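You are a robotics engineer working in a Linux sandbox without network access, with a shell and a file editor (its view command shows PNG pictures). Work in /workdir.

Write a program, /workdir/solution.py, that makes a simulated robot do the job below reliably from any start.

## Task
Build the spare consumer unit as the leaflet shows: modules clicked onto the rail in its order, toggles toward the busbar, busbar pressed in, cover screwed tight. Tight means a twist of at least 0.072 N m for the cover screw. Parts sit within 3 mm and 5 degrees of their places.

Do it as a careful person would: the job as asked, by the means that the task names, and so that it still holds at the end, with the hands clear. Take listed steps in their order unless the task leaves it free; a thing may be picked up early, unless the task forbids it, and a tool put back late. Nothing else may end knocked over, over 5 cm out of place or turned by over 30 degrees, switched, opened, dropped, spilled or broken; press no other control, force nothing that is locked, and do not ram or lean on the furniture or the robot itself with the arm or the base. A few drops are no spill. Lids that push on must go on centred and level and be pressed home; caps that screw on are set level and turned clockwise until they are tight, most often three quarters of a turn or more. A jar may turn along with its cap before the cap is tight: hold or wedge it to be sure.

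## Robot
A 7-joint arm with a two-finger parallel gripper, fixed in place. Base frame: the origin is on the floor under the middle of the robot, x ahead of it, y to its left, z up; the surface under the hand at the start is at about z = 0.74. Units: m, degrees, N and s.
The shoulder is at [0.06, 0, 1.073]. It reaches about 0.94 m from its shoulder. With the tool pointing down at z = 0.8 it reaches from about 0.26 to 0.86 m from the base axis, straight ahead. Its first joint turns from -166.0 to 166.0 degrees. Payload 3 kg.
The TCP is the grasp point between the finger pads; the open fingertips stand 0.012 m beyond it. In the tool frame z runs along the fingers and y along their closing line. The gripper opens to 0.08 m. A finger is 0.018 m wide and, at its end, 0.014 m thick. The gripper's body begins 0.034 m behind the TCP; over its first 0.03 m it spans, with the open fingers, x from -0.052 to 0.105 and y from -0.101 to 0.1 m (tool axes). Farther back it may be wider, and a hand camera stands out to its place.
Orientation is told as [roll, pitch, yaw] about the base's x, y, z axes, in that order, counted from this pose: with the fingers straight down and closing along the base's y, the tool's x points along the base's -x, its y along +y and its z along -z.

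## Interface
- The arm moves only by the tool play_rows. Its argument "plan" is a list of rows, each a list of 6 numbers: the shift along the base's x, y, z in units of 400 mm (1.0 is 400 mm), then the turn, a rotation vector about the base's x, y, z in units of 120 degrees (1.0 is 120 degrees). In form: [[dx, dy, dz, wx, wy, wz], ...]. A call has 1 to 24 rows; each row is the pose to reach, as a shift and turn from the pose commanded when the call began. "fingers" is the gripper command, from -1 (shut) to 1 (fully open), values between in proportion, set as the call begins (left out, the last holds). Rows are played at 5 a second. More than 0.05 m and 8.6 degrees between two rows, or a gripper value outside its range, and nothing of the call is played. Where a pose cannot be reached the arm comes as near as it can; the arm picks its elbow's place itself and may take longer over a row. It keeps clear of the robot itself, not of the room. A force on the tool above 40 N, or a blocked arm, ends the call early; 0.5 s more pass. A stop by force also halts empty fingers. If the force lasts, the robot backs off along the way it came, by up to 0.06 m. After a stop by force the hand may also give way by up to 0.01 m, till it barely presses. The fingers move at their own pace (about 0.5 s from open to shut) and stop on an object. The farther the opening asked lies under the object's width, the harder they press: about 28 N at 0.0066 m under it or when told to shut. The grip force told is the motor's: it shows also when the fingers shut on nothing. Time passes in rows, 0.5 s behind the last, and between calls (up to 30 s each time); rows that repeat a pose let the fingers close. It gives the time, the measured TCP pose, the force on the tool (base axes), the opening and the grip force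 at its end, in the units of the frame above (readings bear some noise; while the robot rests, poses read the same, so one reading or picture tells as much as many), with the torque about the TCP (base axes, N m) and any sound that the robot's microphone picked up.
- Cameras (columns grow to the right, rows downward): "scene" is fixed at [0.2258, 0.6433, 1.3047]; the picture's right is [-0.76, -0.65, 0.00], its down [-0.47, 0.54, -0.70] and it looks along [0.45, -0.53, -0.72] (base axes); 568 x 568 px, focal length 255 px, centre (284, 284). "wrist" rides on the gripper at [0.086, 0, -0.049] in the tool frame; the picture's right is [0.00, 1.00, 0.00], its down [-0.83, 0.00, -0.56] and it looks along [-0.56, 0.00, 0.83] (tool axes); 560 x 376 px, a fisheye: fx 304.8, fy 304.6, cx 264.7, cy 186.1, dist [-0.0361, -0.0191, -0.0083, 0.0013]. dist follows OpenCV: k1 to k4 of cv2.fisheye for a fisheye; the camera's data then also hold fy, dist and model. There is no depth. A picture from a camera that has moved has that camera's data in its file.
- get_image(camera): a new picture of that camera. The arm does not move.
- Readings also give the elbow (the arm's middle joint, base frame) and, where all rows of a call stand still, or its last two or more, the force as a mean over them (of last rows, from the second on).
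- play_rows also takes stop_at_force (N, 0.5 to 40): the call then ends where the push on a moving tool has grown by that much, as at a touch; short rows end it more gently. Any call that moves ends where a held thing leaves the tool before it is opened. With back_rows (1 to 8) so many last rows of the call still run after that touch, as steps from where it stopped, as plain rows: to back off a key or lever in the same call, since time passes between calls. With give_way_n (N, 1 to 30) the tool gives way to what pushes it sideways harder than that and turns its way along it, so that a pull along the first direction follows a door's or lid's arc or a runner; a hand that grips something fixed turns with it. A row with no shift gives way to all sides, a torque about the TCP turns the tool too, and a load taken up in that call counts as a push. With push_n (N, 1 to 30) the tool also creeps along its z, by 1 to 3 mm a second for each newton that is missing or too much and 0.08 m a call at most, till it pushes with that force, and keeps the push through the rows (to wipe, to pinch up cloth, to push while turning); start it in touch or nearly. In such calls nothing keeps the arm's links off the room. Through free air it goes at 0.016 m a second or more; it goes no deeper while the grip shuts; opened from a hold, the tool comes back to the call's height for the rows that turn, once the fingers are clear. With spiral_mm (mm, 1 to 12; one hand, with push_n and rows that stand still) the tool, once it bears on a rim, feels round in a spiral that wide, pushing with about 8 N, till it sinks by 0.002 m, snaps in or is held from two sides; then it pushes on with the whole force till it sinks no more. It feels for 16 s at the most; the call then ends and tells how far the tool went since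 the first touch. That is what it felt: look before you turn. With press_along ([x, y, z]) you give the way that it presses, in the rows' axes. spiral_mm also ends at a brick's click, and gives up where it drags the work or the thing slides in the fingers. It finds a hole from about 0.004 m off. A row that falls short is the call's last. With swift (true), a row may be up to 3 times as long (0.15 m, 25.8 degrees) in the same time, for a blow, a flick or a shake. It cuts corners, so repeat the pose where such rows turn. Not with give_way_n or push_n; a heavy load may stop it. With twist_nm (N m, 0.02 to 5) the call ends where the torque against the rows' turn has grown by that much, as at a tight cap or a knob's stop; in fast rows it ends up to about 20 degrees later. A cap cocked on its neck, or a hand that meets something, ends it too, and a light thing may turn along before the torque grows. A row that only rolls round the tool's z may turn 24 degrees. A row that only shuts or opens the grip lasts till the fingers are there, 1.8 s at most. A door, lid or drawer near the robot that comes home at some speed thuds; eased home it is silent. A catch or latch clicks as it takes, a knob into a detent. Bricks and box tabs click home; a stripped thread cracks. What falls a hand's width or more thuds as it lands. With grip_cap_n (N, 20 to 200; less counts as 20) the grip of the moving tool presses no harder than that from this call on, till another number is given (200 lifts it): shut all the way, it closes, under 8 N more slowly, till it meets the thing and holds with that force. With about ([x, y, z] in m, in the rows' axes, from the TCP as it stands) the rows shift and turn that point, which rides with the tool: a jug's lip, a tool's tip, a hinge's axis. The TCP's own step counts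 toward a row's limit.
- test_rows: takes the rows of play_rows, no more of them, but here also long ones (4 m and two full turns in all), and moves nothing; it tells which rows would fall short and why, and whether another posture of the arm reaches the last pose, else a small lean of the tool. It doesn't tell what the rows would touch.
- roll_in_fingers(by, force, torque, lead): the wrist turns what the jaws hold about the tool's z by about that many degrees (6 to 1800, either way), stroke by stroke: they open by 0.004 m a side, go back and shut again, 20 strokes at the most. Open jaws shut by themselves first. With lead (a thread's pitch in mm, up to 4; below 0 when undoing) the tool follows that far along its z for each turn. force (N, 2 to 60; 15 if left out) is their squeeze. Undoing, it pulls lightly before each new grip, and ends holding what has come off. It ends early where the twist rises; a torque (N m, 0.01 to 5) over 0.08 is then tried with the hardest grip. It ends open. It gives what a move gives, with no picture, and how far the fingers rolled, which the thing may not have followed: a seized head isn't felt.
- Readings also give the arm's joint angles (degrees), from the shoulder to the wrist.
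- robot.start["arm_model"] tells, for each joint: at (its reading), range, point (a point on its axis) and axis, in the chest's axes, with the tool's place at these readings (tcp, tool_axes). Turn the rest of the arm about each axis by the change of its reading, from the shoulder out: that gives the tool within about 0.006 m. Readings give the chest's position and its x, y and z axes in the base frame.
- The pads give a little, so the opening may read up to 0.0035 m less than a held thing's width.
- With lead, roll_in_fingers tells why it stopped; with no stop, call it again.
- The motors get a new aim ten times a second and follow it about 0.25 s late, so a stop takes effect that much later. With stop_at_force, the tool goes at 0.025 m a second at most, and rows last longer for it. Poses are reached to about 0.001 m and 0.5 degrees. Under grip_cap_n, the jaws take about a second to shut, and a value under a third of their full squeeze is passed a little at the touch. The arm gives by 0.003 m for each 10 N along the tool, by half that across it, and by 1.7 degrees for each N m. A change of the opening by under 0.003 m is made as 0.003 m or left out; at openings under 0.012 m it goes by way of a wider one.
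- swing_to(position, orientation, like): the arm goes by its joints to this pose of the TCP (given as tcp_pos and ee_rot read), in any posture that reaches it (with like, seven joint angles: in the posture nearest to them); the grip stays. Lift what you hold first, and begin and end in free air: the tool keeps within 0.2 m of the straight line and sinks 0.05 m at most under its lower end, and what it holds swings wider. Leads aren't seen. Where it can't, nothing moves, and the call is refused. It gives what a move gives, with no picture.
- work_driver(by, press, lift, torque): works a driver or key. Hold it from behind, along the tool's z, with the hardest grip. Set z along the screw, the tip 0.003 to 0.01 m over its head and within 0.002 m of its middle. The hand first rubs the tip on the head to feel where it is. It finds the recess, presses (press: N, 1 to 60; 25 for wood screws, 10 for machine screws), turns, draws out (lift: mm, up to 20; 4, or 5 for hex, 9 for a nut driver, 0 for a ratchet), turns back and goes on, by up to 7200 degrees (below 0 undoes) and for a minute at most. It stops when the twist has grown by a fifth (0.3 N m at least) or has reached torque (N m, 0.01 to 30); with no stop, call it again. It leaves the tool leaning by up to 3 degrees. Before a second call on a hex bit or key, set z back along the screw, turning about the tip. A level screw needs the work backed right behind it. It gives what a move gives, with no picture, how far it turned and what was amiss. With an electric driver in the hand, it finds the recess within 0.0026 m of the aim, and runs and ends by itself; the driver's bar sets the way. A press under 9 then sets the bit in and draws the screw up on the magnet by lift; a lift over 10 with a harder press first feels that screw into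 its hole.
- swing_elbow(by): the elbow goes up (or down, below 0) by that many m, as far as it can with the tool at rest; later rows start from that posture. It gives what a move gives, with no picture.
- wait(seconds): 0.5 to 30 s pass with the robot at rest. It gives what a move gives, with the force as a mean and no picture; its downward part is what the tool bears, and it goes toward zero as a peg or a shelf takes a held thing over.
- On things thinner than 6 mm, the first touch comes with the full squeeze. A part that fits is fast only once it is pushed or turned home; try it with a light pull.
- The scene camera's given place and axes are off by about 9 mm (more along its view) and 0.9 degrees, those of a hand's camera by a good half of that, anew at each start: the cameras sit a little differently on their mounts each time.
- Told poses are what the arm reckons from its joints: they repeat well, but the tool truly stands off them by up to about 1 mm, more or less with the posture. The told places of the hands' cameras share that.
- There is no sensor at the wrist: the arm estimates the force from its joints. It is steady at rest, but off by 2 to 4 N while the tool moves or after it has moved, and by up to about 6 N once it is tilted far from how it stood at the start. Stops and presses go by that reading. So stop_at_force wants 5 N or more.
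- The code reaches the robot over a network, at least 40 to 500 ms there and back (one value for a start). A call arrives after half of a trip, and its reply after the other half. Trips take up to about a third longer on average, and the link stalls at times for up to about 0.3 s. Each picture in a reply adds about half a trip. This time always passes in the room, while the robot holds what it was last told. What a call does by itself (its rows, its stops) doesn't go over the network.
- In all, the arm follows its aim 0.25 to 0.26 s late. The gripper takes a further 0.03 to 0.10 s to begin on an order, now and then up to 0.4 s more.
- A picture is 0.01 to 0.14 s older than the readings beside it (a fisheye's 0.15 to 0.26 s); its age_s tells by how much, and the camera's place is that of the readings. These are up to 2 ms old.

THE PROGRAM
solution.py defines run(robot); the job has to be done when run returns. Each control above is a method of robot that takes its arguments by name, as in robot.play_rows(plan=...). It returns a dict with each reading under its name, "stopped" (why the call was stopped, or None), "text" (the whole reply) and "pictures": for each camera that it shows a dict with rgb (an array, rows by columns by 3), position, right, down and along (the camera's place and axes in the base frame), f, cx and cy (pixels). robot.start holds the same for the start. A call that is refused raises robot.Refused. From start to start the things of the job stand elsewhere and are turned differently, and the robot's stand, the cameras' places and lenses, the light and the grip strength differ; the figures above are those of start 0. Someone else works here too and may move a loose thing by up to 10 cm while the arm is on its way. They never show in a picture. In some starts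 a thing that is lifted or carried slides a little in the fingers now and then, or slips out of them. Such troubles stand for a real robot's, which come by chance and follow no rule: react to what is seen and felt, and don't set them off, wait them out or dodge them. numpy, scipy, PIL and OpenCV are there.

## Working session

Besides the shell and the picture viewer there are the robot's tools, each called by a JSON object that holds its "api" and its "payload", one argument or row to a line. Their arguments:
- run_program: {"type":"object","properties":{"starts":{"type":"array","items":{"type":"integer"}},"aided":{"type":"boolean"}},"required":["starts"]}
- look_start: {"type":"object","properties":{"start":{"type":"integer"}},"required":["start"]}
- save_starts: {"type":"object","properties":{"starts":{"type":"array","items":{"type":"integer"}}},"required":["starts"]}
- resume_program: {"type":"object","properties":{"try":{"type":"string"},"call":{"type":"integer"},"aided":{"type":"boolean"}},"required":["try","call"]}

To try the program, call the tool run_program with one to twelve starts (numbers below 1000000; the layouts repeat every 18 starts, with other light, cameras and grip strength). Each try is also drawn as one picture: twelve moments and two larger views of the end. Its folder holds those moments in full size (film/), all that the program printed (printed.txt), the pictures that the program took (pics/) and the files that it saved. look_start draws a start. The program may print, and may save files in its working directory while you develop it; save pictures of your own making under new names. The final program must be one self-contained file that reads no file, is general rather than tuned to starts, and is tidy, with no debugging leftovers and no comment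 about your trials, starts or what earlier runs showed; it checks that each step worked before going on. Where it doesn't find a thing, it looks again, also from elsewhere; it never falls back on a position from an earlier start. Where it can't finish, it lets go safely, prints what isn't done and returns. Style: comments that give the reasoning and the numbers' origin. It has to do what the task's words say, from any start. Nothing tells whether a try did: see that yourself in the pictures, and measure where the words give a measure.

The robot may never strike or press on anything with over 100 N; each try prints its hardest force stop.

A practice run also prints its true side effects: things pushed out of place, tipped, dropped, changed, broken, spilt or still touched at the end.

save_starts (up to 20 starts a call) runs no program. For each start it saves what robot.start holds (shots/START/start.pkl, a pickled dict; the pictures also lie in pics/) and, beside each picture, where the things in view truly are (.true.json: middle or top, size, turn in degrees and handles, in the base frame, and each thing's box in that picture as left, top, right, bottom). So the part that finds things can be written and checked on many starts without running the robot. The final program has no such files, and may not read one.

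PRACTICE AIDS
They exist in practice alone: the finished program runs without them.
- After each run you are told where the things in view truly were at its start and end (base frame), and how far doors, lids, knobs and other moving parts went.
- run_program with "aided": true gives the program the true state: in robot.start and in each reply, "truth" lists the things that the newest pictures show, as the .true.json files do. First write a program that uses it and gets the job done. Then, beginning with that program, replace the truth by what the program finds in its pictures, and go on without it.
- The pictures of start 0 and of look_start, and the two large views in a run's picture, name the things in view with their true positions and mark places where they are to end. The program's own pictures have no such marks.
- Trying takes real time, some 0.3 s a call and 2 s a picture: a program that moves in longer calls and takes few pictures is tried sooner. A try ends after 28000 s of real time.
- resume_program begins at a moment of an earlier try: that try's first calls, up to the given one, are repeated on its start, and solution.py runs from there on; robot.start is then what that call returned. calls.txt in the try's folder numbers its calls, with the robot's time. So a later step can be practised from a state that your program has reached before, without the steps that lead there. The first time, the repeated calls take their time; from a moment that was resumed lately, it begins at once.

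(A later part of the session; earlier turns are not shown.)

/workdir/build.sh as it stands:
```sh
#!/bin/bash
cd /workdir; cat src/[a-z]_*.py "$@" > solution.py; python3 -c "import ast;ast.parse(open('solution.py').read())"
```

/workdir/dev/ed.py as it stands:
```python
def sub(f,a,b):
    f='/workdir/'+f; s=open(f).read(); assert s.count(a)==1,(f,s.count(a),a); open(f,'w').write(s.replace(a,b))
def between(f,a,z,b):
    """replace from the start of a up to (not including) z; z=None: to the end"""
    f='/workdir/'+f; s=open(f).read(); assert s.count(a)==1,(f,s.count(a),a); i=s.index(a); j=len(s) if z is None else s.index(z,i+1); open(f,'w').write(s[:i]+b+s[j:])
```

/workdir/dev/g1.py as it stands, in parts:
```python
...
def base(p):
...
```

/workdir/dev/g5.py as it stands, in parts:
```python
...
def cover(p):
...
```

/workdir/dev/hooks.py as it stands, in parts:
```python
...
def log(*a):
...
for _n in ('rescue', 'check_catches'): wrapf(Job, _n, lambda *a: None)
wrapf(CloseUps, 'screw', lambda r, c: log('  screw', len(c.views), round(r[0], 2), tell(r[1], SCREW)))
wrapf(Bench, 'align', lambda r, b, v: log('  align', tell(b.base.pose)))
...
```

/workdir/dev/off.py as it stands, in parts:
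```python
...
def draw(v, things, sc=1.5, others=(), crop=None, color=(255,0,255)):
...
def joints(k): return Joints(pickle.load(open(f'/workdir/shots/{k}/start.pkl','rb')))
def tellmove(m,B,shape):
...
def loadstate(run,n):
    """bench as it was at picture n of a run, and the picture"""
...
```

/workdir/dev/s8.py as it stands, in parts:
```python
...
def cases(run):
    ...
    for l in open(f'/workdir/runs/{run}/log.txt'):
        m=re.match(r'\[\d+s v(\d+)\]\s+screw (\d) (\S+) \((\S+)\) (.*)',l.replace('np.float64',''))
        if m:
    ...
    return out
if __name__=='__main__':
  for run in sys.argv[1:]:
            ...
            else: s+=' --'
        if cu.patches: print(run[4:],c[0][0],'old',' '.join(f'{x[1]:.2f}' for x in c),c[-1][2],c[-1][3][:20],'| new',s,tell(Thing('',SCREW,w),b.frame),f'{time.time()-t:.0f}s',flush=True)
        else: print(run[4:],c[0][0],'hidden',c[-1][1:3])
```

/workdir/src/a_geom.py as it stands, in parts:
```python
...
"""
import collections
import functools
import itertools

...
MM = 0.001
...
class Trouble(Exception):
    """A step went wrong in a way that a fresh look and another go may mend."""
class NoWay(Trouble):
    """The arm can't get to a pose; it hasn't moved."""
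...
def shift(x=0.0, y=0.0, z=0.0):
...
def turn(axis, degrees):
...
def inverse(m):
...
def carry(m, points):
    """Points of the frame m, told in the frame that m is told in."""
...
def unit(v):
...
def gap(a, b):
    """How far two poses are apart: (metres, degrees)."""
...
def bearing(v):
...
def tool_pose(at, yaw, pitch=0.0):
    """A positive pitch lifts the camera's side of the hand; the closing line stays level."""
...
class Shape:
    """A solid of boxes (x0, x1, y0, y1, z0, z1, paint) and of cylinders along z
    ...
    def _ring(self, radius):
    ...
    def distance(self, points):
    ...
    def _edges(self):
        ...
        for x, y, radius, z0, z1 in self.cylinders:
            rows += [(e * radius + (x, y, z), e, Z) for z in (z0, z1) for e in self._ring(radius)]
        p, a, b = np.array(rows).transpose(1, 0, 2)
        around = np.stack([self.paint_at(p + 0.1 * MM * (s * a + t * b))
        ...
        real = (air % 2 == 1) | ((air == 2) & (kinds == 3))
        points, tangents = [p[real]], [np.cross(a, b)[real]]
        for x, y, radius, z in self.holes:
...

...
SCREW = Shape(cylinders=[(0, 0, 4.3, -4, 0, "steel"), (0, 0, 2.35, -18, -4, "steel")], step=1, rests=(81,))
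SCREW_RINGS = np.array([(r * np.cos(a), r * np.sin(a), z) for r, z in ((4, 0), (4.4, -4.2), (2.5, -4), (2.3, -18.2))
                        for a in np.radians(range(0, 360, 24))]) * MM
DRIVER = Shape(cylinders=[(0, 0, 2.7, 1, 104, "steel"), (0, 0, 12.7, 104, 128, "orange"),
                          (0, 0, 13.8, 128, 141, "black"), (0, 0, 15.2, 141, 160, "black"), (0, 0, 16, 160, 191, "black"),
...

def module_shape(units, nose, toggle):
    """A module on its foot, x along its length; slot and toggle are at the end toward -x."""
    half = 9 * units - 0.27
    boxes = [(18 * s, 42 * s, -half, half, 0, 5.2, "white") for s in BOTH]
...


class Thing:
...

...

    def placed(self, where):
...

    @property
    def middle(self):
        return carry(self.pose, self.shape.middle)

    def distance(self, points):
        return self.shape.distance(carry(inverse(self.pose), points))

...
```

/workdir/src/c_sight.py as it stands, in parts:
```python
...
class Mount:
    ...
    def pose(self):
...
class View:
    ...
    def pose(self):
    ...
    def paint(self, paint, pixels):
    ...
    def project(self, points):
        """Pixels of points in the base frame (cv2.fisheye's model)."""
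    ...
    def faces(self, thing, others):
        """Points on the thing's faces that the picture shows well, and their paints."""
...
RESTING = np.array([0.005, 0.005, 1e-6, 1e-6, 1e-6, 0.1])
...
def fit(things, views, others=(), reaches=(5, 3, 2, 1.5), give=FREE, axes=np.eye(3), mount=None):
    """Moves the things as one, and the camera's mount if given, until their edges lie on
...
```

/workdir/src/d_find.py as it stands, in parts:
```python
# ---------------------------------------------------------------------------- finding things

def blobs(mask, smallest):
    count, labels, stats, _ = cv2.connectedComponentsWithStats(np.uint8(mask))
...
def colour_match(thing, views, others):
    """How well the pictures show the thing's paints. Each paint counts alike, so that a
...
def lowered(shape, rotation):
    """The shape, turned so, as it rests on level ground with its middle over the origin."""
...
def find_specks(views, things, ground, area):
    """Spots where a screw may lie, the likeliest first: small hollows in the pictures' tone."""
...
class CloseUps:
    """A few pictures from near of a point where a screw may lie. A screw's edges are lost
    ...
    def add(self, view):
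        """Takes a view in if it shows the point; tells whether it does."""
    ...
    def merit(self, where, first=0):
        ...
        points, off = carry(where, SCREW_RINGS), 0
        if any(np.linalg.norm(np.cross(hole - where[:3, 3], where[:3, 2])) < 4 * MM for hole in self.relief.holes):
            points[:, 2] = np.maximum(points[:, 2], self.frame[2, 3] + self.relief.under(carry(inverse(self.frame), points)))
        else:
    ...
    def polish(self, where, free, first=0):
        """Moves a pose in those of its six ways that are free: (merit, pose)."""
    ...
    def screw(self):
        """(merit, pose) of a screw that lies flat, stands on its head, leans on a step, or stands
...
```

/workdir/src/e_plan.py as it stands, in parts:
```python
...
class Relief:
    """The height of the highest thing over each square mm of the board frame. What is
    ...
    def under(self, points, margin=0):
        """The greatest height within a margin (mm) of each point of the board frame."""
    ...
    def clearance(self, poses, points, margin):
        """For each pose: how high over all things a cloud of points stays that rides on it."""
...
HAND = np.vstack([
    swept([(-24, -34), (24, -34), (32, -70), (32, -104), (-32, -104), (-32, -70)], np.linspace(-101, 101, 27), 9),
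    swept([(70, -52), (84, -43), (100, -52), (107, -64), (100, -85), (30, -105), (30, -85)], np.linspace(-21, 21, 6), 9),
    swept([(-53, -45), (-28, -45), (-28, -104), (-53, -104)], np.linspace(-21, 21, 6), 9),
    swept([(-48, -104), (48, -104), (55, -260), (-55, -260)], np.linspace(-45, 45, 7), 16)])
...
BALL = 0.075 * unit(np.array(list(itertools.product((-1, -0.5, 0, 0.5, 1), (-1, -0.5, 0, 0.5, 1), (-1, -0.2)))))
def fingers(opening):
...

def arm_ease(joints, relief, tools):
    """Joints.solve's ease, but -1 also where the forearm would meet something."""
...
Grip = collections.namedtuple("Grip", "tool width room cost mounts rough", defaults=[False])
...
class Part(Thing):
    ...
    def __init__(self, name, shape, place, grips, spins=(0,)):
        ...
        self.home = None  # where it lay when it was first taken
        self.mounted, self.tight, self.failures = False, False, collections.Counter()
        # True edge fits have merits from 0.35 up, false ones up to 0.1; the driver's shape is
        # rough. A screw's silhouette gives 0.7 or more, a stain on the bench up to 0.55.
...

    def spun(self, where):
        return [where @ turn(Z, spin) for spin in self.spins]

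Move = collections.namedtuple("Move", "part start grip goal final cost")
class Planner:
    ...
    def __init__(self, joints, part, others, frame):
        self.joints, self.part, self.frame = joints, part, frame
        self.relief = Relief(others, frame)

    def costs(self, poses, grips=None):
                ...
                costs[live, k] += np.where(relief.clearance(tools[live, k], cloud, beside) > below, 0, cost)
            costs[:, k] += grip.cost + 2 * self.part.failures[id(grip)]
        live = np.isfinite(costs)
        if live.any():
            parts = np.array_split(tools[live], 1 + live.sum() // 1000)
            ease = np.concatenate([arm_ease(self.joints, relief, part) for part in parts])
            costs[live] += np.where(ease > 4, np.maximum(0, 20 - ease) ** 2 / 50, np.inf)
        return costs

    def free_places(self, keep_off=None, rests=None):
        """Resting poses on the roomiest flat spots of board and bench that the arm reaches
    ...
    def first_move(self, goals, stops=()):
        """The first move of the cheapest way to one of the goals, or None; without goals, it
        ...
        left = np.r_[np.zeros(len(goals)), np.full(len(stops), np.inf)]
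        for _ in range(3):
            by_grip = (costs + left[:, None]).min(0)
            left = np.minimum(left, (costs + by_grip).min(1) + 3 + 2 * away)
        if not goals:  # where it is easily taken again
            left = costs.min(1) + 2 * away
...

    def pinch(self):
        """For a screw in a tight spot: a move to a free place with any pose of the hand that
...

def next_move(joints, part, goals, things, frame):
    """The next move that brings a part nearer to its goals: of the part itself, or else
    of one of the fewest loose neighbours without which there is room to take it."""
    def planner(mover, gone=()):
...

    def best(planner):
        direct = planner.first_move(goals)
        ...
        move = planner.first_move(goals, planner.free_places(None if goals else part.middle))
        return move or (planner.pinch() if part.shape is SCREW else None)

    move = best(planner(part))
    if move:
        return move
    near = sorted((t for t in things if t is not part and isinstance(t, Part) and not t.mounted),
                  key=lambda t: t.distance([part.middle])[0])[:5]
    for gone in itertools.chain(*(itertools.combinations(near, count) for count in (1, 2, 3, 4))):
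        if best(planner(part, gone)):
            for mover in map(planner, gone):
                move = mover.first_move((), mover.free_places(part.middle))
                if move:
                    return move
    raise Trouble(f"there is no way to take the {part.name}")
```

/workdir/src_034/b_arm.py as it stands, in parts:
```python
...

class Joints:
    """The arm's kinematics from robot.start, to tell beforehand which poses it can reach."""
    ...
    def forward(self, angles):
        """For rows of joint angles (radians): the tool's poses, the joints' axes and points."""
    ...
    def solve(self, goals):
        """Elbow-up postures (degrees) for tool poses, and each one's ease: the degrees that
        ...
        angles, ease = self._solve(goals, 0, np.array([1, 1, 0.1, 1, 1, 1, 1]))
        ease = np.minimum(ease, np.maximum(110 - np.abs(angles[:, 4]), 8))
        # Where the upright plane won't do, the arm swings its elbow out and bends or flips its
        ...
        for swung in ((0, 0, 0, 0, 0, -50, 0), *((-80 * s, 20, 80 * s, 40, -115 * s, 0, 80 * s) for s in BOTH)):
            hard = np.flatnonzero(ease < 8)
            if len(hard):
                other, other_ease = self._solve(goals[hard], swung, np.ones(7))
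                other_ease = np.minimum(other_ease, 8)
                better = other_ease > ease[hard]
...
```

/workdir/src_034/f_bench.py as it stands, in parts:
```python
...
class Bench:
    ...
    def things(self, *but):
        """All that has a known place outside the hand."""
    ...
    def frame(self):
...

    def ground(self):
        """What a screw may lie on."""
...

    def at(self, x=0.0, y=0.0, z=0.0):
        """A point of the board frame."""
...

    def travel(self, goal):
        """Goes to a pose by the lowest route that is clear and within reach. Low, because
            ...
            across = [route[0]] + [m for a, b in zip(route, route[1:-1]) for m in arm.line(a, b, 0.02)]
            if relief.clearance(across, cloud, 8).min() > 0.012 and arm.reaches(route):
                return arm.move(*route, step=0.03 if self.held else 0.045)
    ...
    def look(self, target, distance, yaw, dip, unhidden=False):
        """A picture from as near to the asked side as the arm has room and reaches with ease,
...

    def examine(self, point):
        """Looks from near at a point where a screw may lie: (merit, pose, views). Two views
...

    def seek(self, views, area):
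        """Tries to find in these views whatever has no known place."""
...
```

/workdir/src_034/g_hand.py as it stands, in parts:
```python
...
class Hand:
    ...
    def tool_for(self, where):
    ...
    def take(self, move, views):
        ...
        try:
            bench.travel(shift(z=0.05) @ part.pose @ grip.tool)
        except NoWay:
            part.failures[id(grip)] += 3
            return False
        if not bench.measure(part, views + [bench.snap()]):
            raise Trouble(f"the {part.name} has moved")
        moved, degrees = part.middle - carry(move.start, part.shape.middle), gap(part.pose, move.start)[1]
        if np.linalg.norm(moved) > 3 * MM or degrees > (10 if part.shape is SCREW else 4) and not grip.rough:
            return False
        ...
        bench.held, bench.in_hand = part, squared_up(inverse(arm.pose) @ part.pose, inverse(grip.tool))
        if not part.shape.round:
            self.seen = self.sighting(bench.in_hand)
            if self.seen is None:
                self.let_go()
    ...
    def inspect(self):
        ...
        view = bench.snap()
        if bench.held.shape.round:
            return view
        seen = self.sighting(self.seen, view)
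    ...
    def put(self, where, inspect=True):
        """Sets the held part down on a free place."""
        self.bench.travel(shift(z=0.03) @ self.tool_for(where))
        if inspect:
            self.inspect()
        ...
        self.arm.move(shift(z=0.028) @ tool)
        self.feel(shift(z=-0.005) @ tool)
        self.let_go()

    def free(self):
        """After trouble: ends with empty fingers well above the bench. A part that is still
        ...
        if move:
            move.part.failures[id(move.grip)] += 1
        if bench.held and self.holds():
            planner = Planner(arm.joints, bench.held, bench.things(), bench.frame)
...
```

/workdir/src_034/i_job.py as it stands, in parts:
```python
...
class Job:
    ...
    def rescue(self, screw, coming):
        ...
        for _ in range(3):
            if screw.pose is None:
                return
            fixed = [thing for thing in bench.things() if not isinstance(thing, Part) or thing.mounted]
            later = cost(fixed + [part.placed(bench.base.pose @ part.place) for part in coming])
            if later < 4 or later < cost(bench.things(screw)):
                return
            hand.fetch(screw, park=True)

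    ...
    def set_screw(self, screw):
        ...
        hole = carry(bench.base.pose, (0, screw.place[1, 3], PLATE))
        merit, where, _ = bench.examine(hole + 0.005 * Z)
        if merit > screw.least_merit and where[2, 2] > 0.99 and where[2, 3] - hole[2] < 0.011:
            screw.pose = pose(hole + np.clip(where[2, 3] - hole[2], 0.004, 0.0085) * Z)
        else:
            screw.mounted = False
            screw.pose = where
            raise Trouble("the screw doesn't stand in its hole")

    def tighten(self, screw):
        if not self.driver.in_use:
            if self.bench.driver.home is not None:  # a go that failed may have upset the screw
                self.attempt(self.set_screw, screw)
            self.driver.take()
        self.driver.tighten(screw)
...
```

```bash
cd /workdir; cat > /tmp/e3.py <<'EOF'
from ed import *
sub('src/d_find.py', '''        if any(np.linalg.norm(np.cross(hole - where[:3, 3], where[:3, 2])) < 4 * MM for hole in self.relief.holes):
''', '''        if (self.on_cover or where[2, 2] > 0.999) and any(
                np.linalg.norm(np.cross(hole - where[:3, 3], where[:3, 2])) < 4 * MM for hole in self.relief.holes):
''')
between('src/e_plan.py', "def arm_ease(", "\n\n# -------", '''def forearm_room(joints, relief, angles):
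    """How high over all things the forearm stays in each posture."""
    points = carry(inverse(relief.frame), joints.forward(np.radians(angles))[2])
    elbow, wrist = points[:, 3], points[:, 5]
    balls = np.stack([wrist + (elbow - wrist) * part for part in (0, 0.2, 0.4)], 1)[:, :, None] + BALL
    return (balls[..., 2] - relief.under(balls, 15)).min((1, 2))


def arm_ease(joints, relief, tools):
    """Joints.solve's ease, but -1 also where the forearm would meet something. In a hard pose
    the arm may well hold its elbow lower than the model does."""
    angles, ease = joints.solve(tools)
    return np.where(forearm_room(joints, relief, angles) > 0.04 * (ease <= HARD), ease, -1.0)
''')
sub('src/b_arm.py', "class Joints:", "HARD = 8  # degrees left to a joint's limit\n\n\nclass Joints:")
sub('src/b_arm.py', "np.maximum(110 - np.abs(angles[:, 4]), 8))", "np.maximum(110 - np.abs(angles[:, 4]), HARD))")
sub('src/b_arm.py', "np.flatnonzero(ease < 8)", "np.flatnonzero(ease < HARD)")
sub('src/b_arm.py', "np.minimum(other_ease, 8)", "np.minimum(other_ease, HARD)")
between('src/f_bench.py', "    def ground(self):", "    def at(self", '''    @property
    def grounds(self):
        """What a screw may lie on, besides the bench."""
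        return [self.board] + [self.cover] * self.cover.mounted

''')
between('src/f_bench.py', "    def examine(self, point):", "    def seek(self", '''    def close_ups(self, point):
        return CloseUps(point, self.grounds, self.things(*self.grounds, *self.screws))

    def examine(self, point):
        """Looks from near at a point where a screw may lie: (merit, pose, views). Two views
        will do for one that clearly lies or stands; which way up a leaning one is takes more."""
        close, merit, where, views = self.close_ups(point), 0.0, None, []
        for yaw, dip in ((0, 82), (75, 62), (-75, 62), (130, 70)):
            with contextlib.suppress(NoWay):
                view = self.look(close.point, 0.14, bearing(point) + yaw, dip, unhidden=True)
                if close.add(view):
                    views.append(view)
                    merit, where = close.screw()
                    plain = abs(where[2, 2] - SCREW.rests[0][2, 2]) < 0.01 or abs(where[2, 2]) > 0.999
                    if merit < min(0.6, 0.25 + 0.15 * len(views)) or len(views) > 1 and merit > 0.75 and plain:
                        break
        return merit, where, views

    def seek_screws(self, views, area, screws):
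        """Tries to find, by what these views show, those of the screws that have no known place."""
        for speck in find_specks(views, self.things(), Relief(self.grounds, self.frame), area):
            missing = [screw for screw in screws if screw.pose is None]
            if missing and all(np.linalg.norm(s.middle - speck) > 0.015 for s in self.screws if s.pose is not None):
                merit, where, _ = self.examine(speck)
                if merit > missing[0].least_merit:
                    missing[0].pose = where

    def measure(self, part, views):
        """Measures a part anew that is about where it was; tells whether it is there."""
        if part.shape is SCREW:
            close = self.close_ups(part.middle)
            if not [close.add(view) for view in views][-1]:
                return True
            # The newest picture was taken in the posture that is to grip, and shares its error.
            merit, where = close.polish(close.screw()[1], (0, 1), first=-1)
            there = merit > 0.45
        else:
            trial = part.placed(part.pose)
            there, where = measure(trial, views, self.things(part), self.frame) > part.least_merit, trial.pose
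        if there:
            part.pose = min(part.spun(where), key=lambda m: gap(m, part.pose)[1])
        return there

''')
sub('src/a_geom.py', "import collections\n", "import collections\nimport contextlib\n")
EOF
PYTHONPATH=dev python3 /tmp/e3.py
cat > dev/p8.py <<'EOF'
from off import *
b,v=loadstate('034_start47',162); J=b.arm.joints; r=Relief(b.things(),b.frame)
print(forearm_room(J,r,np.array([[36.0, 66.0, 48.0, 90.0, -163.0, -19.0, -91.0],[35.5, 67.1, 48.1, 90.9, -163.1, -16.3, -92.2]]))*1e3)
t=shift(z=-.05)@v.tool
a,e=J.solve(t); print(a.round(),e,forearm_room(J,r,a)*1e3)
P=carry(inverse(b.frame),J.forward(np.radians([[35.5, 67.1, 48.1, 90.9, -163.1, -16.3, -92.2]]))[2][0]); print((P*1e3).round())
print(J.points.round(3),J.axes.round(2),J.zero.round(2))
EOF
./o p8.py
```

```text
[50.82430201 38.85970866]
[[  23.   78.   51.  111.  -80.   -1. -191.]] [8.] [8.02765224]
[[-605. -142.  321.]
 [-605. -142.  321.]
 [-318. -190.  444.]
 [-287. -133.  393.]
 [ -71.  122.  186.]
 [ -71.  122.  186.]
 [-149.  215.  119.]]
[[ 0.06   0.     1.073]
 [ 0.06   0.     1.073]
 [ 0.011 -0.143  1.351]
 [ 0.015 -0.07   1.389]
 [ 0.069  0.311  1.307]
 [ 0.069  0.311  1.307]
 [ 0.084  0.398  1.2  ]] [[ 0.    0.    1.  ]
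 [-0.95  0.32  0.  ]
 [-0.15 -0.45  0.88]
 [-0.99  0.12 -0.11]
 [ 0.15  0.9  -0.41]
 [-0.99  0.17  0.  ]
 [ 0.    0.   -1.  ]] [ 1.24 -0.5   0.24  2.48  0.13  1.15  1.4 ]
```

```bash
cd /workdir; cat >> dev/p8.py <<'EOF'
ax=J.forward(np.radians([[35.5, 67.1, 48.1, 90.9, -163.1, -16.3, -92.2]]))[1][0]@b.frame[:3,:3]; print(ax.round(2))
EOF
./o p8.py | tail -7; grep -h "forearm leant" runs/0[0-2]*/log.txt runs/03[0-3]*/log.txt | cut -c1-60 | head -5; grep -l "leant" runs/*/log.txt
```

```text
[[ 0.    0.    1.  ]
 [ 0.16  0.99 -0.  ]
 [ 0.91 -0.15  0.39]
 [-0.18  0.71  0.69]
 [ 0.36  0.69 -0.62]
 [-0.1  -0.63 -0.77]
 [ 0.09  0.76 -0.64]]
runs/034_start47/log.txt
```

```bash
cd /workdir; cat > /tmp/e4.py <<'EOF'
from ed import *
between('src/e_plan.py', "def forearm_room(", "\n\ndef arm_ease", '''def forearm_room(joints, relief, angles):
    """How high over all things the forearm stays in each posture. Near the wrist it bulges
    out to one side, along the sixth joint's axis."""
    _, axes, points = joints.forward(np.radians(angles))
    elbow, wrist = points[:, 3], points[:, 5]
    middles = [wrist + (elbow - wrist) * part + aside * axes[:, 5]
               for part, aside in ((0, 0), (0, 0.06), (0.2, 0.04), (0.4, 0))]
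    balls = carry(inverse(relief.frame), np.stack(middles, 1))[:, :, None] + BALL
    return (balls[..., 2] - relief.under(balls, 15)).min((1, 2))
''')
EOF
PYTHONPATH=dev python3 /tmp/e4.py; ./o p8.py | head -2; cat dev/p6.py dev/p7.py | head -60
```

```text
[ 3.79351033 -8.0620305 ]
[[  23.   78.   51.  111.  -80.   -1. -191.]] [8.] [8.02765224]
from off import *
for run,n,k in (('032_start20',32,1),('032_start24',30,1),('032_start35',26,0)):
    b,v=loadstate(run,n+1); s=b.screws[k]; F=b.frame
    print(run, tell(s,F), 'leaflet', (inverse(F)@b.leaflet.pose)[:3,3].round(3))
    for label,things in (('all',b.things(s)),('fixed',[b.base,b.board,b.leaflet])):
        R=Relief(things,F); mid=carry(inverse(F),s.middle); g=float(R.under(mid))
        pts=carry(s.pose,SCREW_RINGS)
        out={}
        for yaw,pitch,roll in itertools.product(range(0,360,10),(-40,-25,-12,0,12,25,40),(0,-10,10)):
            r=F[:3,:3]@(tool_pose((0,0,0),yaw,pitch)@turn(X,roll))[:3,:3]
            w=np.ptp(pts@r[:,1])
            for x in (0,-4,4,-7,7):
                f=fingers(w+6*MM); low=(f@r.T)[:,2].min()
                tool=pose(s.middle+x*MM*r[:,0],r); 
                # slide along tool z until the lowest finger point is 0.5 over the ground
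                dz=F[2,3]+g+0.0005-(tool[2,3]+low); tool=tool@shift(z=dz/r[2,2])
                if R.clearance(tool,f,1)[0]>0 and R.clearance(tool,HAND,5)[0]>1.5*MM and arm_ease(b.arm.joints,R,tool[None])[0]>4:
                    out.setdefault((pitch,roll),{}).setdefault(yaw,[]).append(x)
        print(' ',label)
        for key,d in sorted(out.items()): print('   pitch,roll',key,' '.join(f"{y}{'' if len(x)==5 else x}".replace(' ','') for y,x in d.items())[:170])
from off import *
for run,n,k in (('032_start20',32,1),('032_start24',30,1),('032_start35',26,0),('032_start18',26,0)):
    b,v=loadstate(run,n+1); s=b.screws[k]; F=b.frame
    print(run, tell(s,F))
    unit_=[p.placed(b.base.pose@p.place) for p in (*b.modules,b.cover)]
    for label,things in (('all',b.things(s)),('built',[b.base,b.board,b.leaflet]+unit_)):
        t=time.time(); m=Planner(b.arm.joints,s,things,F).pinch()
        print('  ',label,tellmove(m,F,SCREW), m and (round(m.cost,1), np.round(carry(inverse(F),(m.start@m.grip.tool)[:3,3])*1e3,1), 'roll', round(np.degrees(np.arcsin((m.start@m.grip.tool)[2,1])))), round(time.time()-t,1))
```

```bash
cd /workdir; cat > /tmp/e5.py <<'EOF'
from ed import *
f='src/e_plan.py'
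sub(f, '''        self.mounted, self.tight, self.failures = False, False, collections.Counter()
''', '''        self.mounted, self.tight = False, False
        self.failures = []  # the tool's poses at which something went wrong with it
''')
sub(f, '''        self.joints, self.part, self.frame = joints, part, frame
        self.relief = Relief(others, frame)
''', '''        self.joints, self.part, self.others, self.frame = joints, part, others, frame
        self.relief = Relief(others, frame)

    def strain(self, tools):
        """What the arm's posture adds to the cost of each pose, and each failure there before."""
        parts = np.array_split(tools, 1 + len(tools) // 1000)
        ease = np.concatenate([arm_ease(self.joints, self.relief, part) for part in parts])
        costs = np.where(ease > 4, np.maximum(0, 20 - ease) ** 2 / 50 + 5 * (ease <= HARD), np.inf)
        for failed in self.part.failures:
            costs += 2 * (np.abs((tools - failed) * (1, 1, 1, 10)).max((1, 2)) < 0.15)  # 9 degrees, 15 mm
        return costs
''')
between(f, "            costs[:, k] += grip.cost + 2", "        return costs\n\n    def free_places", '''            costs[:, k] += grip.cost
        live = np.isfinite(costs)
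        if live.any():
            costs[live] += self.strain(tools[live])
''')
between(f, "    def pinch(self):", "\n\ndef next_move", '''    def hand_turns(self, step, pitches, rolls):
        """Orientations of the tool, and the cost of each one's lean."""
        angles = list(itertools.product(range(0, 360, step), pitches, rolls))
        return (np.array([self.frame @ tool_pose((0, 0, 0), yaw, pitch) @ turn(X, roll) for yaw, pitch, roll in angles]),
                np.abs(angles) @ (0, 1 / 30, 1 / 10))

    def screw_pinches(self):
        """(tool, opening, cost) with the fingers just over the ground and the head between them."""
        part = self.part
        tips, head = fingers(25 * MM), carry(part.pose, -2 * MM * Z)
        ground = self.frame[2, 3] + self.relief.under(carry(inverse(self.frame) @ part.pose, SCREW_RINGS)).min()
        ground = max(ground, carry(part.pose, SCREW_RINGS)[:, 2].min() - 2 * MM)
        for tool, cost in zip(*self.hand_turns(10, (0, -2, 2, -4, 4, -7, 7, -12, 12, -20, 20, -30, 30),
                                               (0, -2.5, 2.5, -5, 5, -10, 10))):
            sunk = (tips @ tool[2, :3]).min()
            skew = abs(tool[:3, 1] @ part.pose[:3, 2])  # best held across or end to end
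            for along in (0, -3, 3, -6, 6):
                at = part.middle + along * MM * tool[:3, 0]
                at = at + (ground + 0.5 * MM - sunk - at[2]) / tool[2, 2] * tool[:3, 2]
                x, _, z = np.abs((head - at) @ tool[:3, :3]) / MM
                if x < 10 and z < 12:
                    yield pose(at, tool[:3, :3]), 25, \\
                        cost + 3 * skew * np.sqrt(1 - skew ** 2) + max(0, x - 5) / 2 + max(0, z - 9)

    def face_pinches(self):
        """(tool, opening, cost) with the pads within 35 degrees of two opposite faces."""
        part, shape = self.part, self.part.shape
        turns, costs = self.hand_turns(15, (0, -15, 15, -30, 30, -45, 45), (0, -8, 8, -16, 16))
        depths, cells = np.arange(1, 72) * MM, set()
        for point, normal in zip(shape.skin, shape.normals):
            width = depths[shape.distance(point - np.outer(depths, normal)) < 0].max(initial=MM)
            middle = point - normal * width / 2
            cell = (*np.round(middle / (5 * shape.step)), *np.round(np.abs(normal) * 2))
            if width < 69 * MM and cell not in cells:
                cells.add(cell)
                skews = np.degrees(np.arccos(np.minimum(np.abs(turns[:, :3, 1] @ part.pose[:3, :3] @ normal), 1)))
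                lever = np.linalg.norm(middle - shape.middle) / (25 * MM)
                for k, shallow, room in itertools.product(np.flatnonzero(skews < 35), (0, 1), (12, 24)):
                    at = carry(part.pose, middle) - 7 * MM * shallow * turns[k, :3, 2]
                    yield pose(at, turns[k, :3, :3]), min(80, 4 * round((width / MM + room) / 4)), \\
                        costs[k] + skews[k] / 15 + lever + shallow

    def pinch(self):
        """For a part in a tight spot or an odd pose: a move to a free place with any pose of the
        hand that gets some of it between the pads, however it then turns in them. Or None."""
        part, screw = self.part, self.part.shape is SCREW
        options = list(self.screw_pinches() if screw else self.face_pinches())
        if not options:
            return None
        tools, openings, costs = map(np.array, zip(*options))
        relief = self.relief if screw else Relief([*self.others, part], self.frame)
        for body, beside, below, cost in ((False, 1, 0.2 * MM, np.inf), (True, 1, MM, np.inf), (False, 3, 0, 1),
                                          (True, 3, 2 * MM, 2), (True, 6, 3 * MM, 1), (True, 12, 6 * MM, 1)):
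            for opening in set(openings):
                live, cloud = np.flatnonzero(np.isfinite(costs) & (openings == opening)), fingers(opening * MM)
                for some in np.array_split(live, 1 + len(live) // 500):
                    costs[some] += np.where(relief.clearance(tools[some], HAND if body else cloud, beside) > below, 0, cost)
        best = np.argsort(costs)[:600]
        costs = costs[best] + self.strain(tools[best])
        if not np.isfinite(costs.min()):
            return None
        best = best[costs.argmin()]
        grip = Grip(inverse(part.pose) @ tools[best], (openings[best] - 6) * MM, 3 * MM, 0, False, rough=True)
        goal = self.landing(grip)
        return None if goal is None else Move(part, part.pose, grip, goal, False, 4 + costs.min())

    def landing(self, grip):
        """Where to let a pinched part go: on a free place, with the hand leant so that the part is
        near to a pose in which it rests, and will be easily taken from that."""
        shape, tips, options = self.part.shape, carry(grip.tool, fingers(grip.width + 2 * grip.room)), []
        for pitch in range(-45, 46, 15):
            held = tool_pose((0, 0, 0), 0, pitch) @ inverse(pose(rotation=grip.tool[:3, :3]))
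            tilts = [abs(np.arccos(held[2, 2]) - np.arccos(rest[2, 2])) if shape.round
                     else np.arccos(min(1, held[2, :3] @ rest[2, :3])) for rest in shape.rests]
            drop = max(0, -carry(lowered(shape, held), tips)[:, 2].min())
            options.append((min(tilts) + 0.3 * tilts[0] + drop / (20 * MM) + abs(pitch) / 150, held, drop))
        _, held, drop = min(options, key=lambda option: option[0])
        places = np.reshape(self.free_places(self.part.middle, [held]), (-1, 4, 4))
        if not len(places):
            return None
        costs = self.costs(shift(z=drop + 2 * MM) @ places, [grip])[:, 0] + np.minimum(self.costs(places).min(1), 10) \\
            + 4 * np.linalg.norm(places[:, :3, 3] - self.part.middle, axis=1)
        return shift(z=drop + 2 * MM) @ places[costs.argmin()]
''')
sub(f, '''        return move or (planner.pinch() if part.shape is SCREW else None)

    move = best(planner(part))
    if move:
        return move
''', '''        pinch = pinching and (not move or move.cost > 9) and planner.pinch()
        return pinch if pinch and (not move or pinch.cost + 3 < move.cost) else move

    move = best(planner(part), part.shape is SCREW)
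    if move:
        return move
''')
sub(f, "    def best(planner):", "    def best(planner, pinching):")
sub(f, "        if best(planner(part, gone)):", "        if best(planner(part, gone), part.shape is SCREW):")
sub(f, '''    raise Trouble(f"there is no way to take the {part.name}")''', '''    for mover in map(planner, (part, *near)):
        move = mover.pinch()
        if move:
            return move
    raise Trouble(f"there is no way to take the {part.name}")''')

f='src/g_hand.py'
sub(f, '''        try:
            bench.travel(shift(z=0.05) @ part.pose @ grip.tool)
        except NoWay:
            part.failures[id(grip)] += 3
            return False
''', '''        try:
            bench.travel(shift(z=0.05) @ part.pose @ grip.tool)
            if forearm_room(arm.joints, Relief(bench.things(), bench.frame), [arm.reply["joint angles"]]) < 0.045:
                raise NoWay("the forearm would come down on something")
        except NoWay:
            part.failures += [part.pose @ grip.tool] * 3
            return False
''')
sub(f, '''        if not part.shape.round:
            self.seen = self.sighting(bench.in_hand)
''', '''        if not part.shape.round and not grip.rough:
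            self.seen = self.sighting(bench.in_hand)
''')
sub(f, "        if bench.held.shape.round:\n", "        if bench.held.shape.round or self.move.grip.rough:\n")
sub(f, '''            move.part.failures[id(move.grip)] += 1
''', '''            move.part.failures.append((move.goal if bench.held and self.holds() else move.start) @ move.grip.tool)
''')
sub(f, '''        self.bench.travel(shift(z=0.03) @ self.tool_for(where))
''', '''        self.bench.travel(shift(z=0.03) @ self.tool_for(where), spare=0.02 * self.move.grip.rough)
''')
sub(f, "        self.feel(shift(z=-0.005) @ tool)\n        self.let_go()\n\n    def free", "        self.feel(shift(z=-0.015 if self.move.grip.rough else -0.005) @ tool)\n        self.let_go()\n\n    def free")
f='src/f_bench.py'
sub(f, "    def travel(self, goal):", "    def travel(self, goal, spare=0.0):")
sub(f, ".min() > 0.012 and arm.reaches", ".min() > 0.012 + spare and arm.reaches")

f='src/i_job.py'
between(f, "        merit, where, _ = bench.examine(hole + 0.005 * Z)", "    def tighten", '''        merit, where, _ = bench.examine(hole + 0.005 * Z)
        if merit > screw.least_merit:
            standing = where[2, 2] > 0.98 and np.linalg.norm((where[:3, 3] - hole)[:2]) < 4 * MM
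            height = where[2, 3] - hole[2] if standing else np.inf
        else:  # the pictures leave it open
            where, height = None, 0.0085 + self.hand.touch(hole + 0.0085 * Z, bench.heading + 90)
            self.hand.rise(0.04)
        screw.mounted = bool(0.0025 < height < 0.0115)
        screw.pose = pose(hole + np.clip(height, 0.004, 0.0085) * Z) if screw.mounted else where
        if not screw.mounted:
            raise Trouble("the screw doesn't stand in its hole")

''')
sub(f, '''        for _ in range(3):
            if screw.pose is None:
                return
            fixed''', '''        if screw.pose is None:
            try:
                bench.search(screw, bench.at())
            except Trouble:  # it may come to light once more parts are gone
                return
        for _ in range(3):
            fixed''')
EOF
PYTHONPATH=dev python3 /tmp/e5.py
cat > dev/p9.py <<'EOF'
from off import *
def go(run,n,pick,set=None):
    b,v=loadstate(run,n); p=pick(b); b.held=None; F=b.frame
    if set is not None: p.pose=F@set
    t=time.time()
    try:
        m=next_move(b.arm.joints,p,p.spun(b.base.pose@p.place),b.things(),F)
        print(run,m.part.name,tellmove(m,F,m.part.shape).replace('np.float64',''),'cost',round(m.cost,1),'roll',round(np.degrees(np.arcsin((m.start@m.grip.tool)[2,1]))),'rough',m.grip.rough,(carry(inverse(F),(m.start@m.grip.tool)[:3,3])*1e3).round(),f'{time.time()-t:.0f}s',flush=True)
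    except Trouble as e: print(run,e,f'{time.time()-t:.0f}s')
if __name__=='__main__':
    go('034_start53',110,lambda b:b.modules[8])
    go('034_start38',30,lambda b:b.screws[1],pose((.1034,-.0715,-.0083))@turn(Z,28)@SCREW.rests[0]@pose(-SCREW.middle))
    go('034_start44',133,lambda b:b.screws[1])
    go('034_start47',40,lambda b:b.screws[0])
    go('034_start47',127,lambda b:b.screws[0],pose((-.1934,-.478,-.012))@turn(X,180))
    go('034_start47',162,lambda b:b.screws[0])
    go('034_start47',157,lambda b:b.screws[0])
EOF
./o p9.py
```

```text
034_start53 blank module (-18.6,156.0,31.0) up[0.47, 0.78, -0.42] yaw-139 tool yaw 131 pitch 30 -> (-140.0,280.0,25.4) up[0.31, 0.95, 0.06] yaw-139 tool yaw 120 pitch 0 w62  cost 8.5 roll 7 rough True [-42. 177.  23.] 6s
034_start38 cover screw (103.4,-71.5,-8.3) up[-0.0, 0.99, 0.16] yaw28 tool yaw -0 pitch -4 -> (-150.0,-120.0,5.8) up[0.21, 0.96, 0.17] yaw89 tool yaw 60 pitch -15 w19  cost 11.2 roll -5 rough True [109. -70.   4.] 1s
034_start44 cover screw (-92.3,-79.9,3.7) up[0.0, 0.99, 0.16] yaw142 tool yaw 180 pitch 20 -> (10.0,-240.0,5.7) up[0.07, 0.99, 0.1] yaw-158 tool yaw -120 pitch 15 w19  cost 13.6 roll 0 rough True [-93. -80.  15.] 1s
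034_start47 cover screw (-203.6,-295.5,-2.1) up[0.0, 0.77, -0.63] yaw-140 tool yaw 0 pitch 0 -> (-190.0,-480.0,-1.3) up[0.54, 0.83, -0.1] yaw170 tool yaw -60 pitch 45 w19  cost 6.4 roll 0 rough True [-210. -296.    1.] 1s
034_start47 cover screw (-193.4,-478.0,-3.0) up[0.0, 0.0, -1.0] yaw-0 tool yaw -120 pitch 0 -> (-50.0,-370.0,12.3) up[0.35, -0.61, -0.71] yaw142 tool yaw 30 pitch 45 w19  cost 5.8 roll 0 rough True [-192. -475.    1.] 1s
034_start47 cover screw (-141.4,301.5,3.7) up[-0.0, 0.99, 0.16] yaw-5 tool yaw 85 pitch 0 -> (-160.0,370.0,3.7) up[-0.0, 0.99, 0.16] yaw-90 tool yaw 0 pitch -0 w8  cost 6.9 roll 0 rough False [-143.  288.   15.] 1s
034_start47 cover screw (-139.7,126.0,3.7) up[-0.0, 0.99, 0.16] yaw148 tool yaw -40 pitch -2 -> (-140.0,300.0,5.8) up[0.03, 0.99, 0.16] yaw8 tool yaw -180 pitch -0 w19  cost 4.7 roll 0 rough True [-145.  130.   13.] 2s<string>:1490: RuntimeWarning: invalid value encountered in arccos
```

```bash
cd /workdir; cat > /tmp/e6.py <<'EOF'
from ed import *
f='src/e_plan.py'
sub(f,"abs(np.arccos(held[2, 2]) - np.arccos(rest[2, 2])) if shape.round\n                     else np.arccos(min(1, held[2, :3] @ rest[2, :3])) for rest in shape.rests]",
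"abs(held[2, 2] - rest[2, 2]) if shape.round else np.linalg.norm(held[2, :3] - rest[2, :3])\n                     for rest in shape.rests]")
sub(f,"options.append((min(tilts) + 0.3 * tilts[0] + drop / (20 * MM) + abs(pitch) / 150, held, drop))",
"options.append((2 * min(tilts) + 0.6 * tilts[0] + drop / (20 * MM) + abs(pitch) / 150, held, drop))")
between(f, "    move = best(planner(part), part.shape is SCREW)", None, '''    near = sorted((t for t in things if t is not part and isinstance(t, Part) and not t.mounted),
                  key=lambda t: t.distance([part.middle])[0])[:5]
    groups = [gone for count in range(5) for gone in itertools.combinations(near, count)]
    # A pinch does a screw no harm. For the other parts it is the last resort.
    for pinching, gone in itertools.product((False, True)[part.shape is SCREW:], groups):
        move = best(planner(part, gone), pinching)
        if move and not gone:
            return move
        for mover in map(planner, gone if move else ()):
            move = mover.first_move((), mover.free_places(part.middle)) or pinching and mover.pinch()
            if move:
                return move
    raise Trouble(f"there is no way to take the {part.name}")
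''')
EOF
PYTHONPATH=dev python3 /tmp/e6.py; ./o p9.py | cut -c1-220 | sed -n '1p;5p'
grep -h -E "(find|measure) screwdriver" runs/03[2-4]*/log.txt | sed 's/np.float64//g' | awk '{m=($3=="find")?$5:$6; p=($3=="find")?$6:$7; t=(p ~ /^\(-11[2-9]\.[0-9],-29/)?"home":"else"; print $3,t,substr(m,1,3)}' | sort | uniq -c; grep -h -B1 -A1 "gone \[" runs/03[2-4]*/log.txt | cut -c1-110 | head -30
```

```text
034_start53 blank module (-18.6,156.0,31.0) up[0.47, 0.78, -0.42] yaw-139 tool yaw 131 pitch 30 -> (-140.0,280.0,25.4) up[0.31, 0.95, 0.06] yaw-139 tool yaw 120 pitch 0 w62  cost 8.5 roll 7 rough True [-42. 177.  23.] 6s
034_start47 cover screw (-193.4,-478.0,-3.0) up[0.0, 0.0, -1.0] yaw-0 tool yaw -120 pitch 0 -> (-50.0,-370.0,12.3) up[0.35, -0.61, -0.71] yaw142 tool yaw 30 pitch 45 w19  cost 5.8 roll 0 rough True [-192. -475.    1.] 1s
      1 find else 0.1
      2 find else 0.3
     17 find home 0.2
      4 find home 0.3
      8 measure else 0.2
      3 measure else 0.3
     13 measure home 0.1
     57 measure home 0.2
      5 measure home 0.3
[746s v50]   measure screwdriver 1 0.12 (-116.3,-296.3,13.2) up[-0.0, 1.0, 0.05] yaw178.8
[746s v50] gone ['screwdriver']
[760s v54] find screwdriver 0.38 (-119.4,-301.0,13.2) up[0.0, 1.0, 0.05] yaw-179.0
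--
[196s v31]   measure busbar 1 0.0 (-206.9,-111.1,-8.4) up[-0.96, 0.26, 0.12] yaw-58.0
[196s v31] gone ['busbar']
[211s v35] find busbar 0.78 (-208.4,-103.9,2.5) up[-0.99, 0.13, -0.11] yaw-59.2
[216s v36]   measure busbar 1 0.0 (-206.3,-114.4,-14.5) up[-0.94, 0.32, 0.14] yaw-57.3
[216s v36] gone ['busbar']
[230s v40] find busbar 0.78 (-208.4,-103.8,2.4) up[-0.98, 0.13, -0.12] yaw-59.2
[236s v41]   measure busbar 1 0.0 (-206.2,-113.9,-13.6) up[-0.94, 0.31, 0.14] yaw-57.4
[236s v41] gone ['busbar']
[250s v45] find busbar 0.77 (-208.5,-103.9,2.4) up[-0.99, 0.13, -0.11] yaw-59.1
--
[257s v46]   measure busbar 1 0.0 (-206.6,-113.7,-13.3) up[-0.94, 0.32, 0.14] yaw-57.4
[257s v46] gone ['busbar']
[271s v50] find busbar 0.8 (-208.3,-103.7,2.0) up[-0.98, 0.13, -0.12] yaw-59.2
[276s v51]   measure busbar 1 0.0 (-206.4,-113.8,-13.1) up[-0.94, 0.31, 0.14] yaw-57.5
[276s v51] gone ['busbar']
[291s v55] find busbar 0.78 (-208.4,-103.8,2.6) up[-0.98, 0.13, -0.13] yaw-59.2
[296s v56]   measure busbar 1 0.0 (-206.2,-114.8,-15.2) up[-0.93, 0.35, 0.14] yaw-57.0
[296s v56] gone ['busbar']
[310s v60] find busbar 0.78 (-208.5,-103.8,2.0) up[-0.99, 0.13, -0.11] yaw-59.2
--
[317s v61]   measure busbar 1 0.0 (-206.4,-114.4,-14.7) up[-0.93, 0.34, 0.14] yaw-57.1
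[317s v61] gone ['busbar']
[331s v65] find busbar 0.78 (-208.3,-103.8,2.2) up[-0.98, 0.12, -0.13] yaw-59.2
[336s v66]   measure busbar 1 0.0 (-206.1,-115.2,-15.9) up[-0.93, 0.34, 0.14] yaw-57.1
[336s v66] gone ['busbar']
[351s v70] find busbar 0.78 (-208.5,-103.8,2.4) up[-0.99, 0.13, -0.11] yaw-59.1
```

```bash
cd /workdir; export OMP_NUM_THREADS=1; grep -l "measure busbar 1 0.0" runs/03*/log.txt; grep -E "measure screwdriver 1 0.1" runs/034*/log.txt | cut -c1-90 | head -4; cat > dev/d7.py <<'EOF'
from off import *
import re
ims=[]
for run in ('034_start36','034_start45','034_start53','034_start44'):
    ns=[int(m) for m in re.findall(r' v(\d+)\] +measure screwdriver',open(f'/workdir/runs/{run}/log.txt').read())]
    for n in ns[-2:]:
        b,v=loadstate(run,n); d=b.driver; o=b.things(d)
        sh=fit([d],[v],o,(6,4,3,2,1.5),RESTING); pts,pa=v.faces(d,o)
        print(run,n,round(sh,2),round(colour_match(d,[v],o),2),{str(p):round(float(v.paint(p,v.project(pts[pa==p])).mean()),2) for p in set(pa)})
        if n==ns[-1] and len(ims)<2:
            im=draw(v,[d],4,o,crop=12); ims.append(im if im.shape[1]>im.shape[0] else np.rot90(im))
W=max(i.shape[1] for i in ims); cv2.imwrite('/workdir/pics/a.png',np.vstack([np.pad(i,((0,0),(0,W-i.shape[1]),(0,0))) for i in ims])[:,:,::-1])
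EOF
./o d7.py
```

```text
runs/033_start29/log.txt
034_start36 128 0.37 0.73 {'orange': 0.91, 'black': 0.87, 'steel': 0.48}
034_start36 131 0.33 0.6 {'orange': 0.9, 'black': 0.86, 'steel': 0.26}
034_start45 106 0.38 0.7 {'orange': 0.91, 'black': 0.82, 'steel': 0.45}
034_start45 110 0.38 0.68 {'orange': 0.82, 'black': 0.8, 'steel': 0.47}
034_start53 50 0.29 0.67 {'orange': 0.77, 'black': 0.78, 'steel': 0.47}
034_start53 54 0.34 0.64 {'orange': 0.74, 'black': 0.77, 'steel': 0.43}
034_start44 146 0.35 0.76 {'orange': 0.7, 'black': 0.72, 'steel': 0.83}
034_start44 149 0.36 0.65 {'orange': 0.65, 'black': 0.5, 'steel': 0.81}
```

View /workdir/pics/a.png

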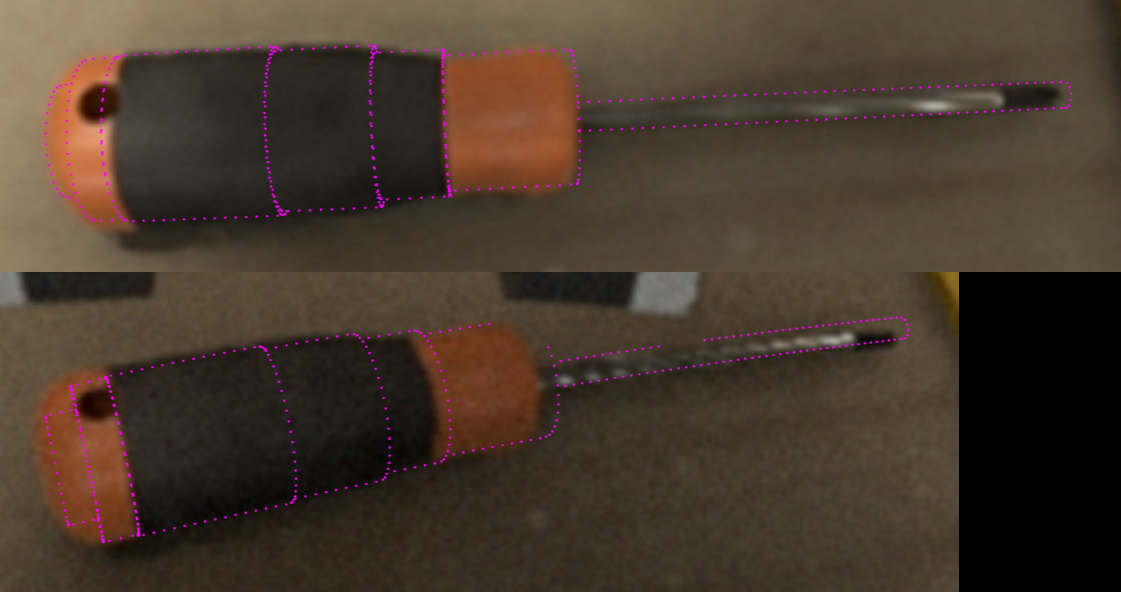

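```bash
cd /workdir; export OMP_NUM_THREADS=1; cat > /tmp/e7.py <<'EOF'
from ed import *
f='src/a_geom.py'
sub(f,'''            rows += [(e * radius + (x, y, z), e, Z) for z in (z0, z1) for e in self._ring(radius)]
''','''            # Probed 2 mm to each side, the small steps that stand for a taper are no edges.
            rows += [(e * radius + (x, y, z), 20 * e, Z) for z in (z0, z1) for e in self._ring(radius)]
''')
sub(f,"[np.cross(a, b)[real]]","[unit(np.cross(a, b))[real]]")
between(f,"DRIVER = Shape(","\n\ndef module_shape",'''DRIVER = Shape(cylinders=[(0, 0, *section) for section in (
    (2.5, 1, 104, "steel"), (11.5, 104, 106, "orange"), (12.7, 106, 128, "orange"), (13.2, 128, 134, "black"),
    (14.3, 134, 143, "black"), (15.4, 143, 160, "black"), (16, 160, 189, "black"), (15.8, 189, 195, "orange"),
    (14.4, 195, 199, "orange"), (12.5, 199, 202, "orange"), (10.6, 202, 204, "orange"))], step=2, rests=(87,))
''')
EOF
PYTHONPATH=dev python3 /tmp/e7.py; sed -i 's/print(run,n,round(sh,2)/print(run,n,tell(d,b.frame)[:22],round(sh,2)/' dev/d7.py; ./o d7.py | cut -c1-60
```

```text
034_start36 128 (-114.8,-295.2,13.2) u 0.66 0.73 {'black': 0
034_start36 131 (-113.2,-298.3,13.2) u 0.55 0.61 {'black': 0
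034_start45 106 (-114.7,-295.0,13.2) u 0.73 0.84 {'black': 0
034_start45 110 (-115.3,-294.8,13.2) u 0.53 0.74 {'black': 0
034_start53 50 (-114.1,-294.9,13.2) u 0.49 0.7 {'black': 0.8
034_start53 54 (-115.2,-294.9,13.2) u 0.48 0.76 {'black': 0.
034_start44 146 (-115.2,-294.2,13.2) u 0.53 0.78 {'black': 0
034_start44 149 (-115.0,-294.4,13.2) u 0.55 0.7 {'black': 0.
```

View /workdir/pics/a.png

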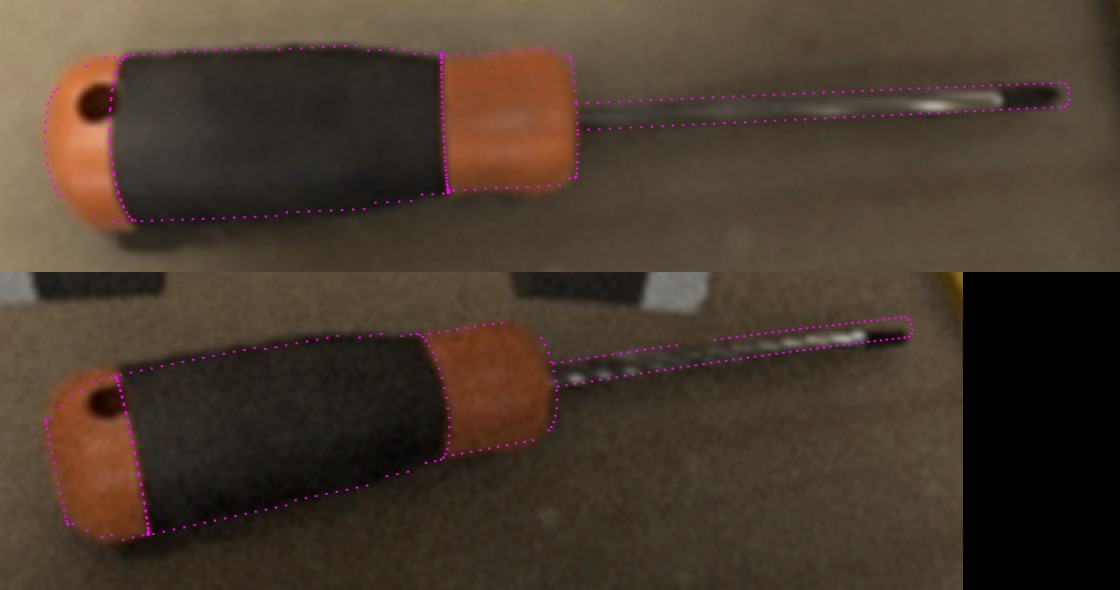

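```bash
cd /workdir; cat > /tmp/e8.py <<'EOF'
from ed import *
between('src/e_plan.py',"        # True edge fits have merits","\n    def spun",'''        # True edge fits have merits from 0.33 up, false ones up to 0.15. A screw's silhouette
        # gives 0.75 or more, a stain on the bench up to 0.6.
        self.least_merit = 0.65 if shape is SCREW else 0.2
''')
sub('dev/hooks.py',"len(c.views)","len(c.patches)")
EOF
PYTHONPATH=dev python3 /tmp/e8.py; ./build.sh dev/hooks.py; python3 -m pyflakes solution.py 2>&1 | head
```

```text
python3.13: No module named pyflakes
```

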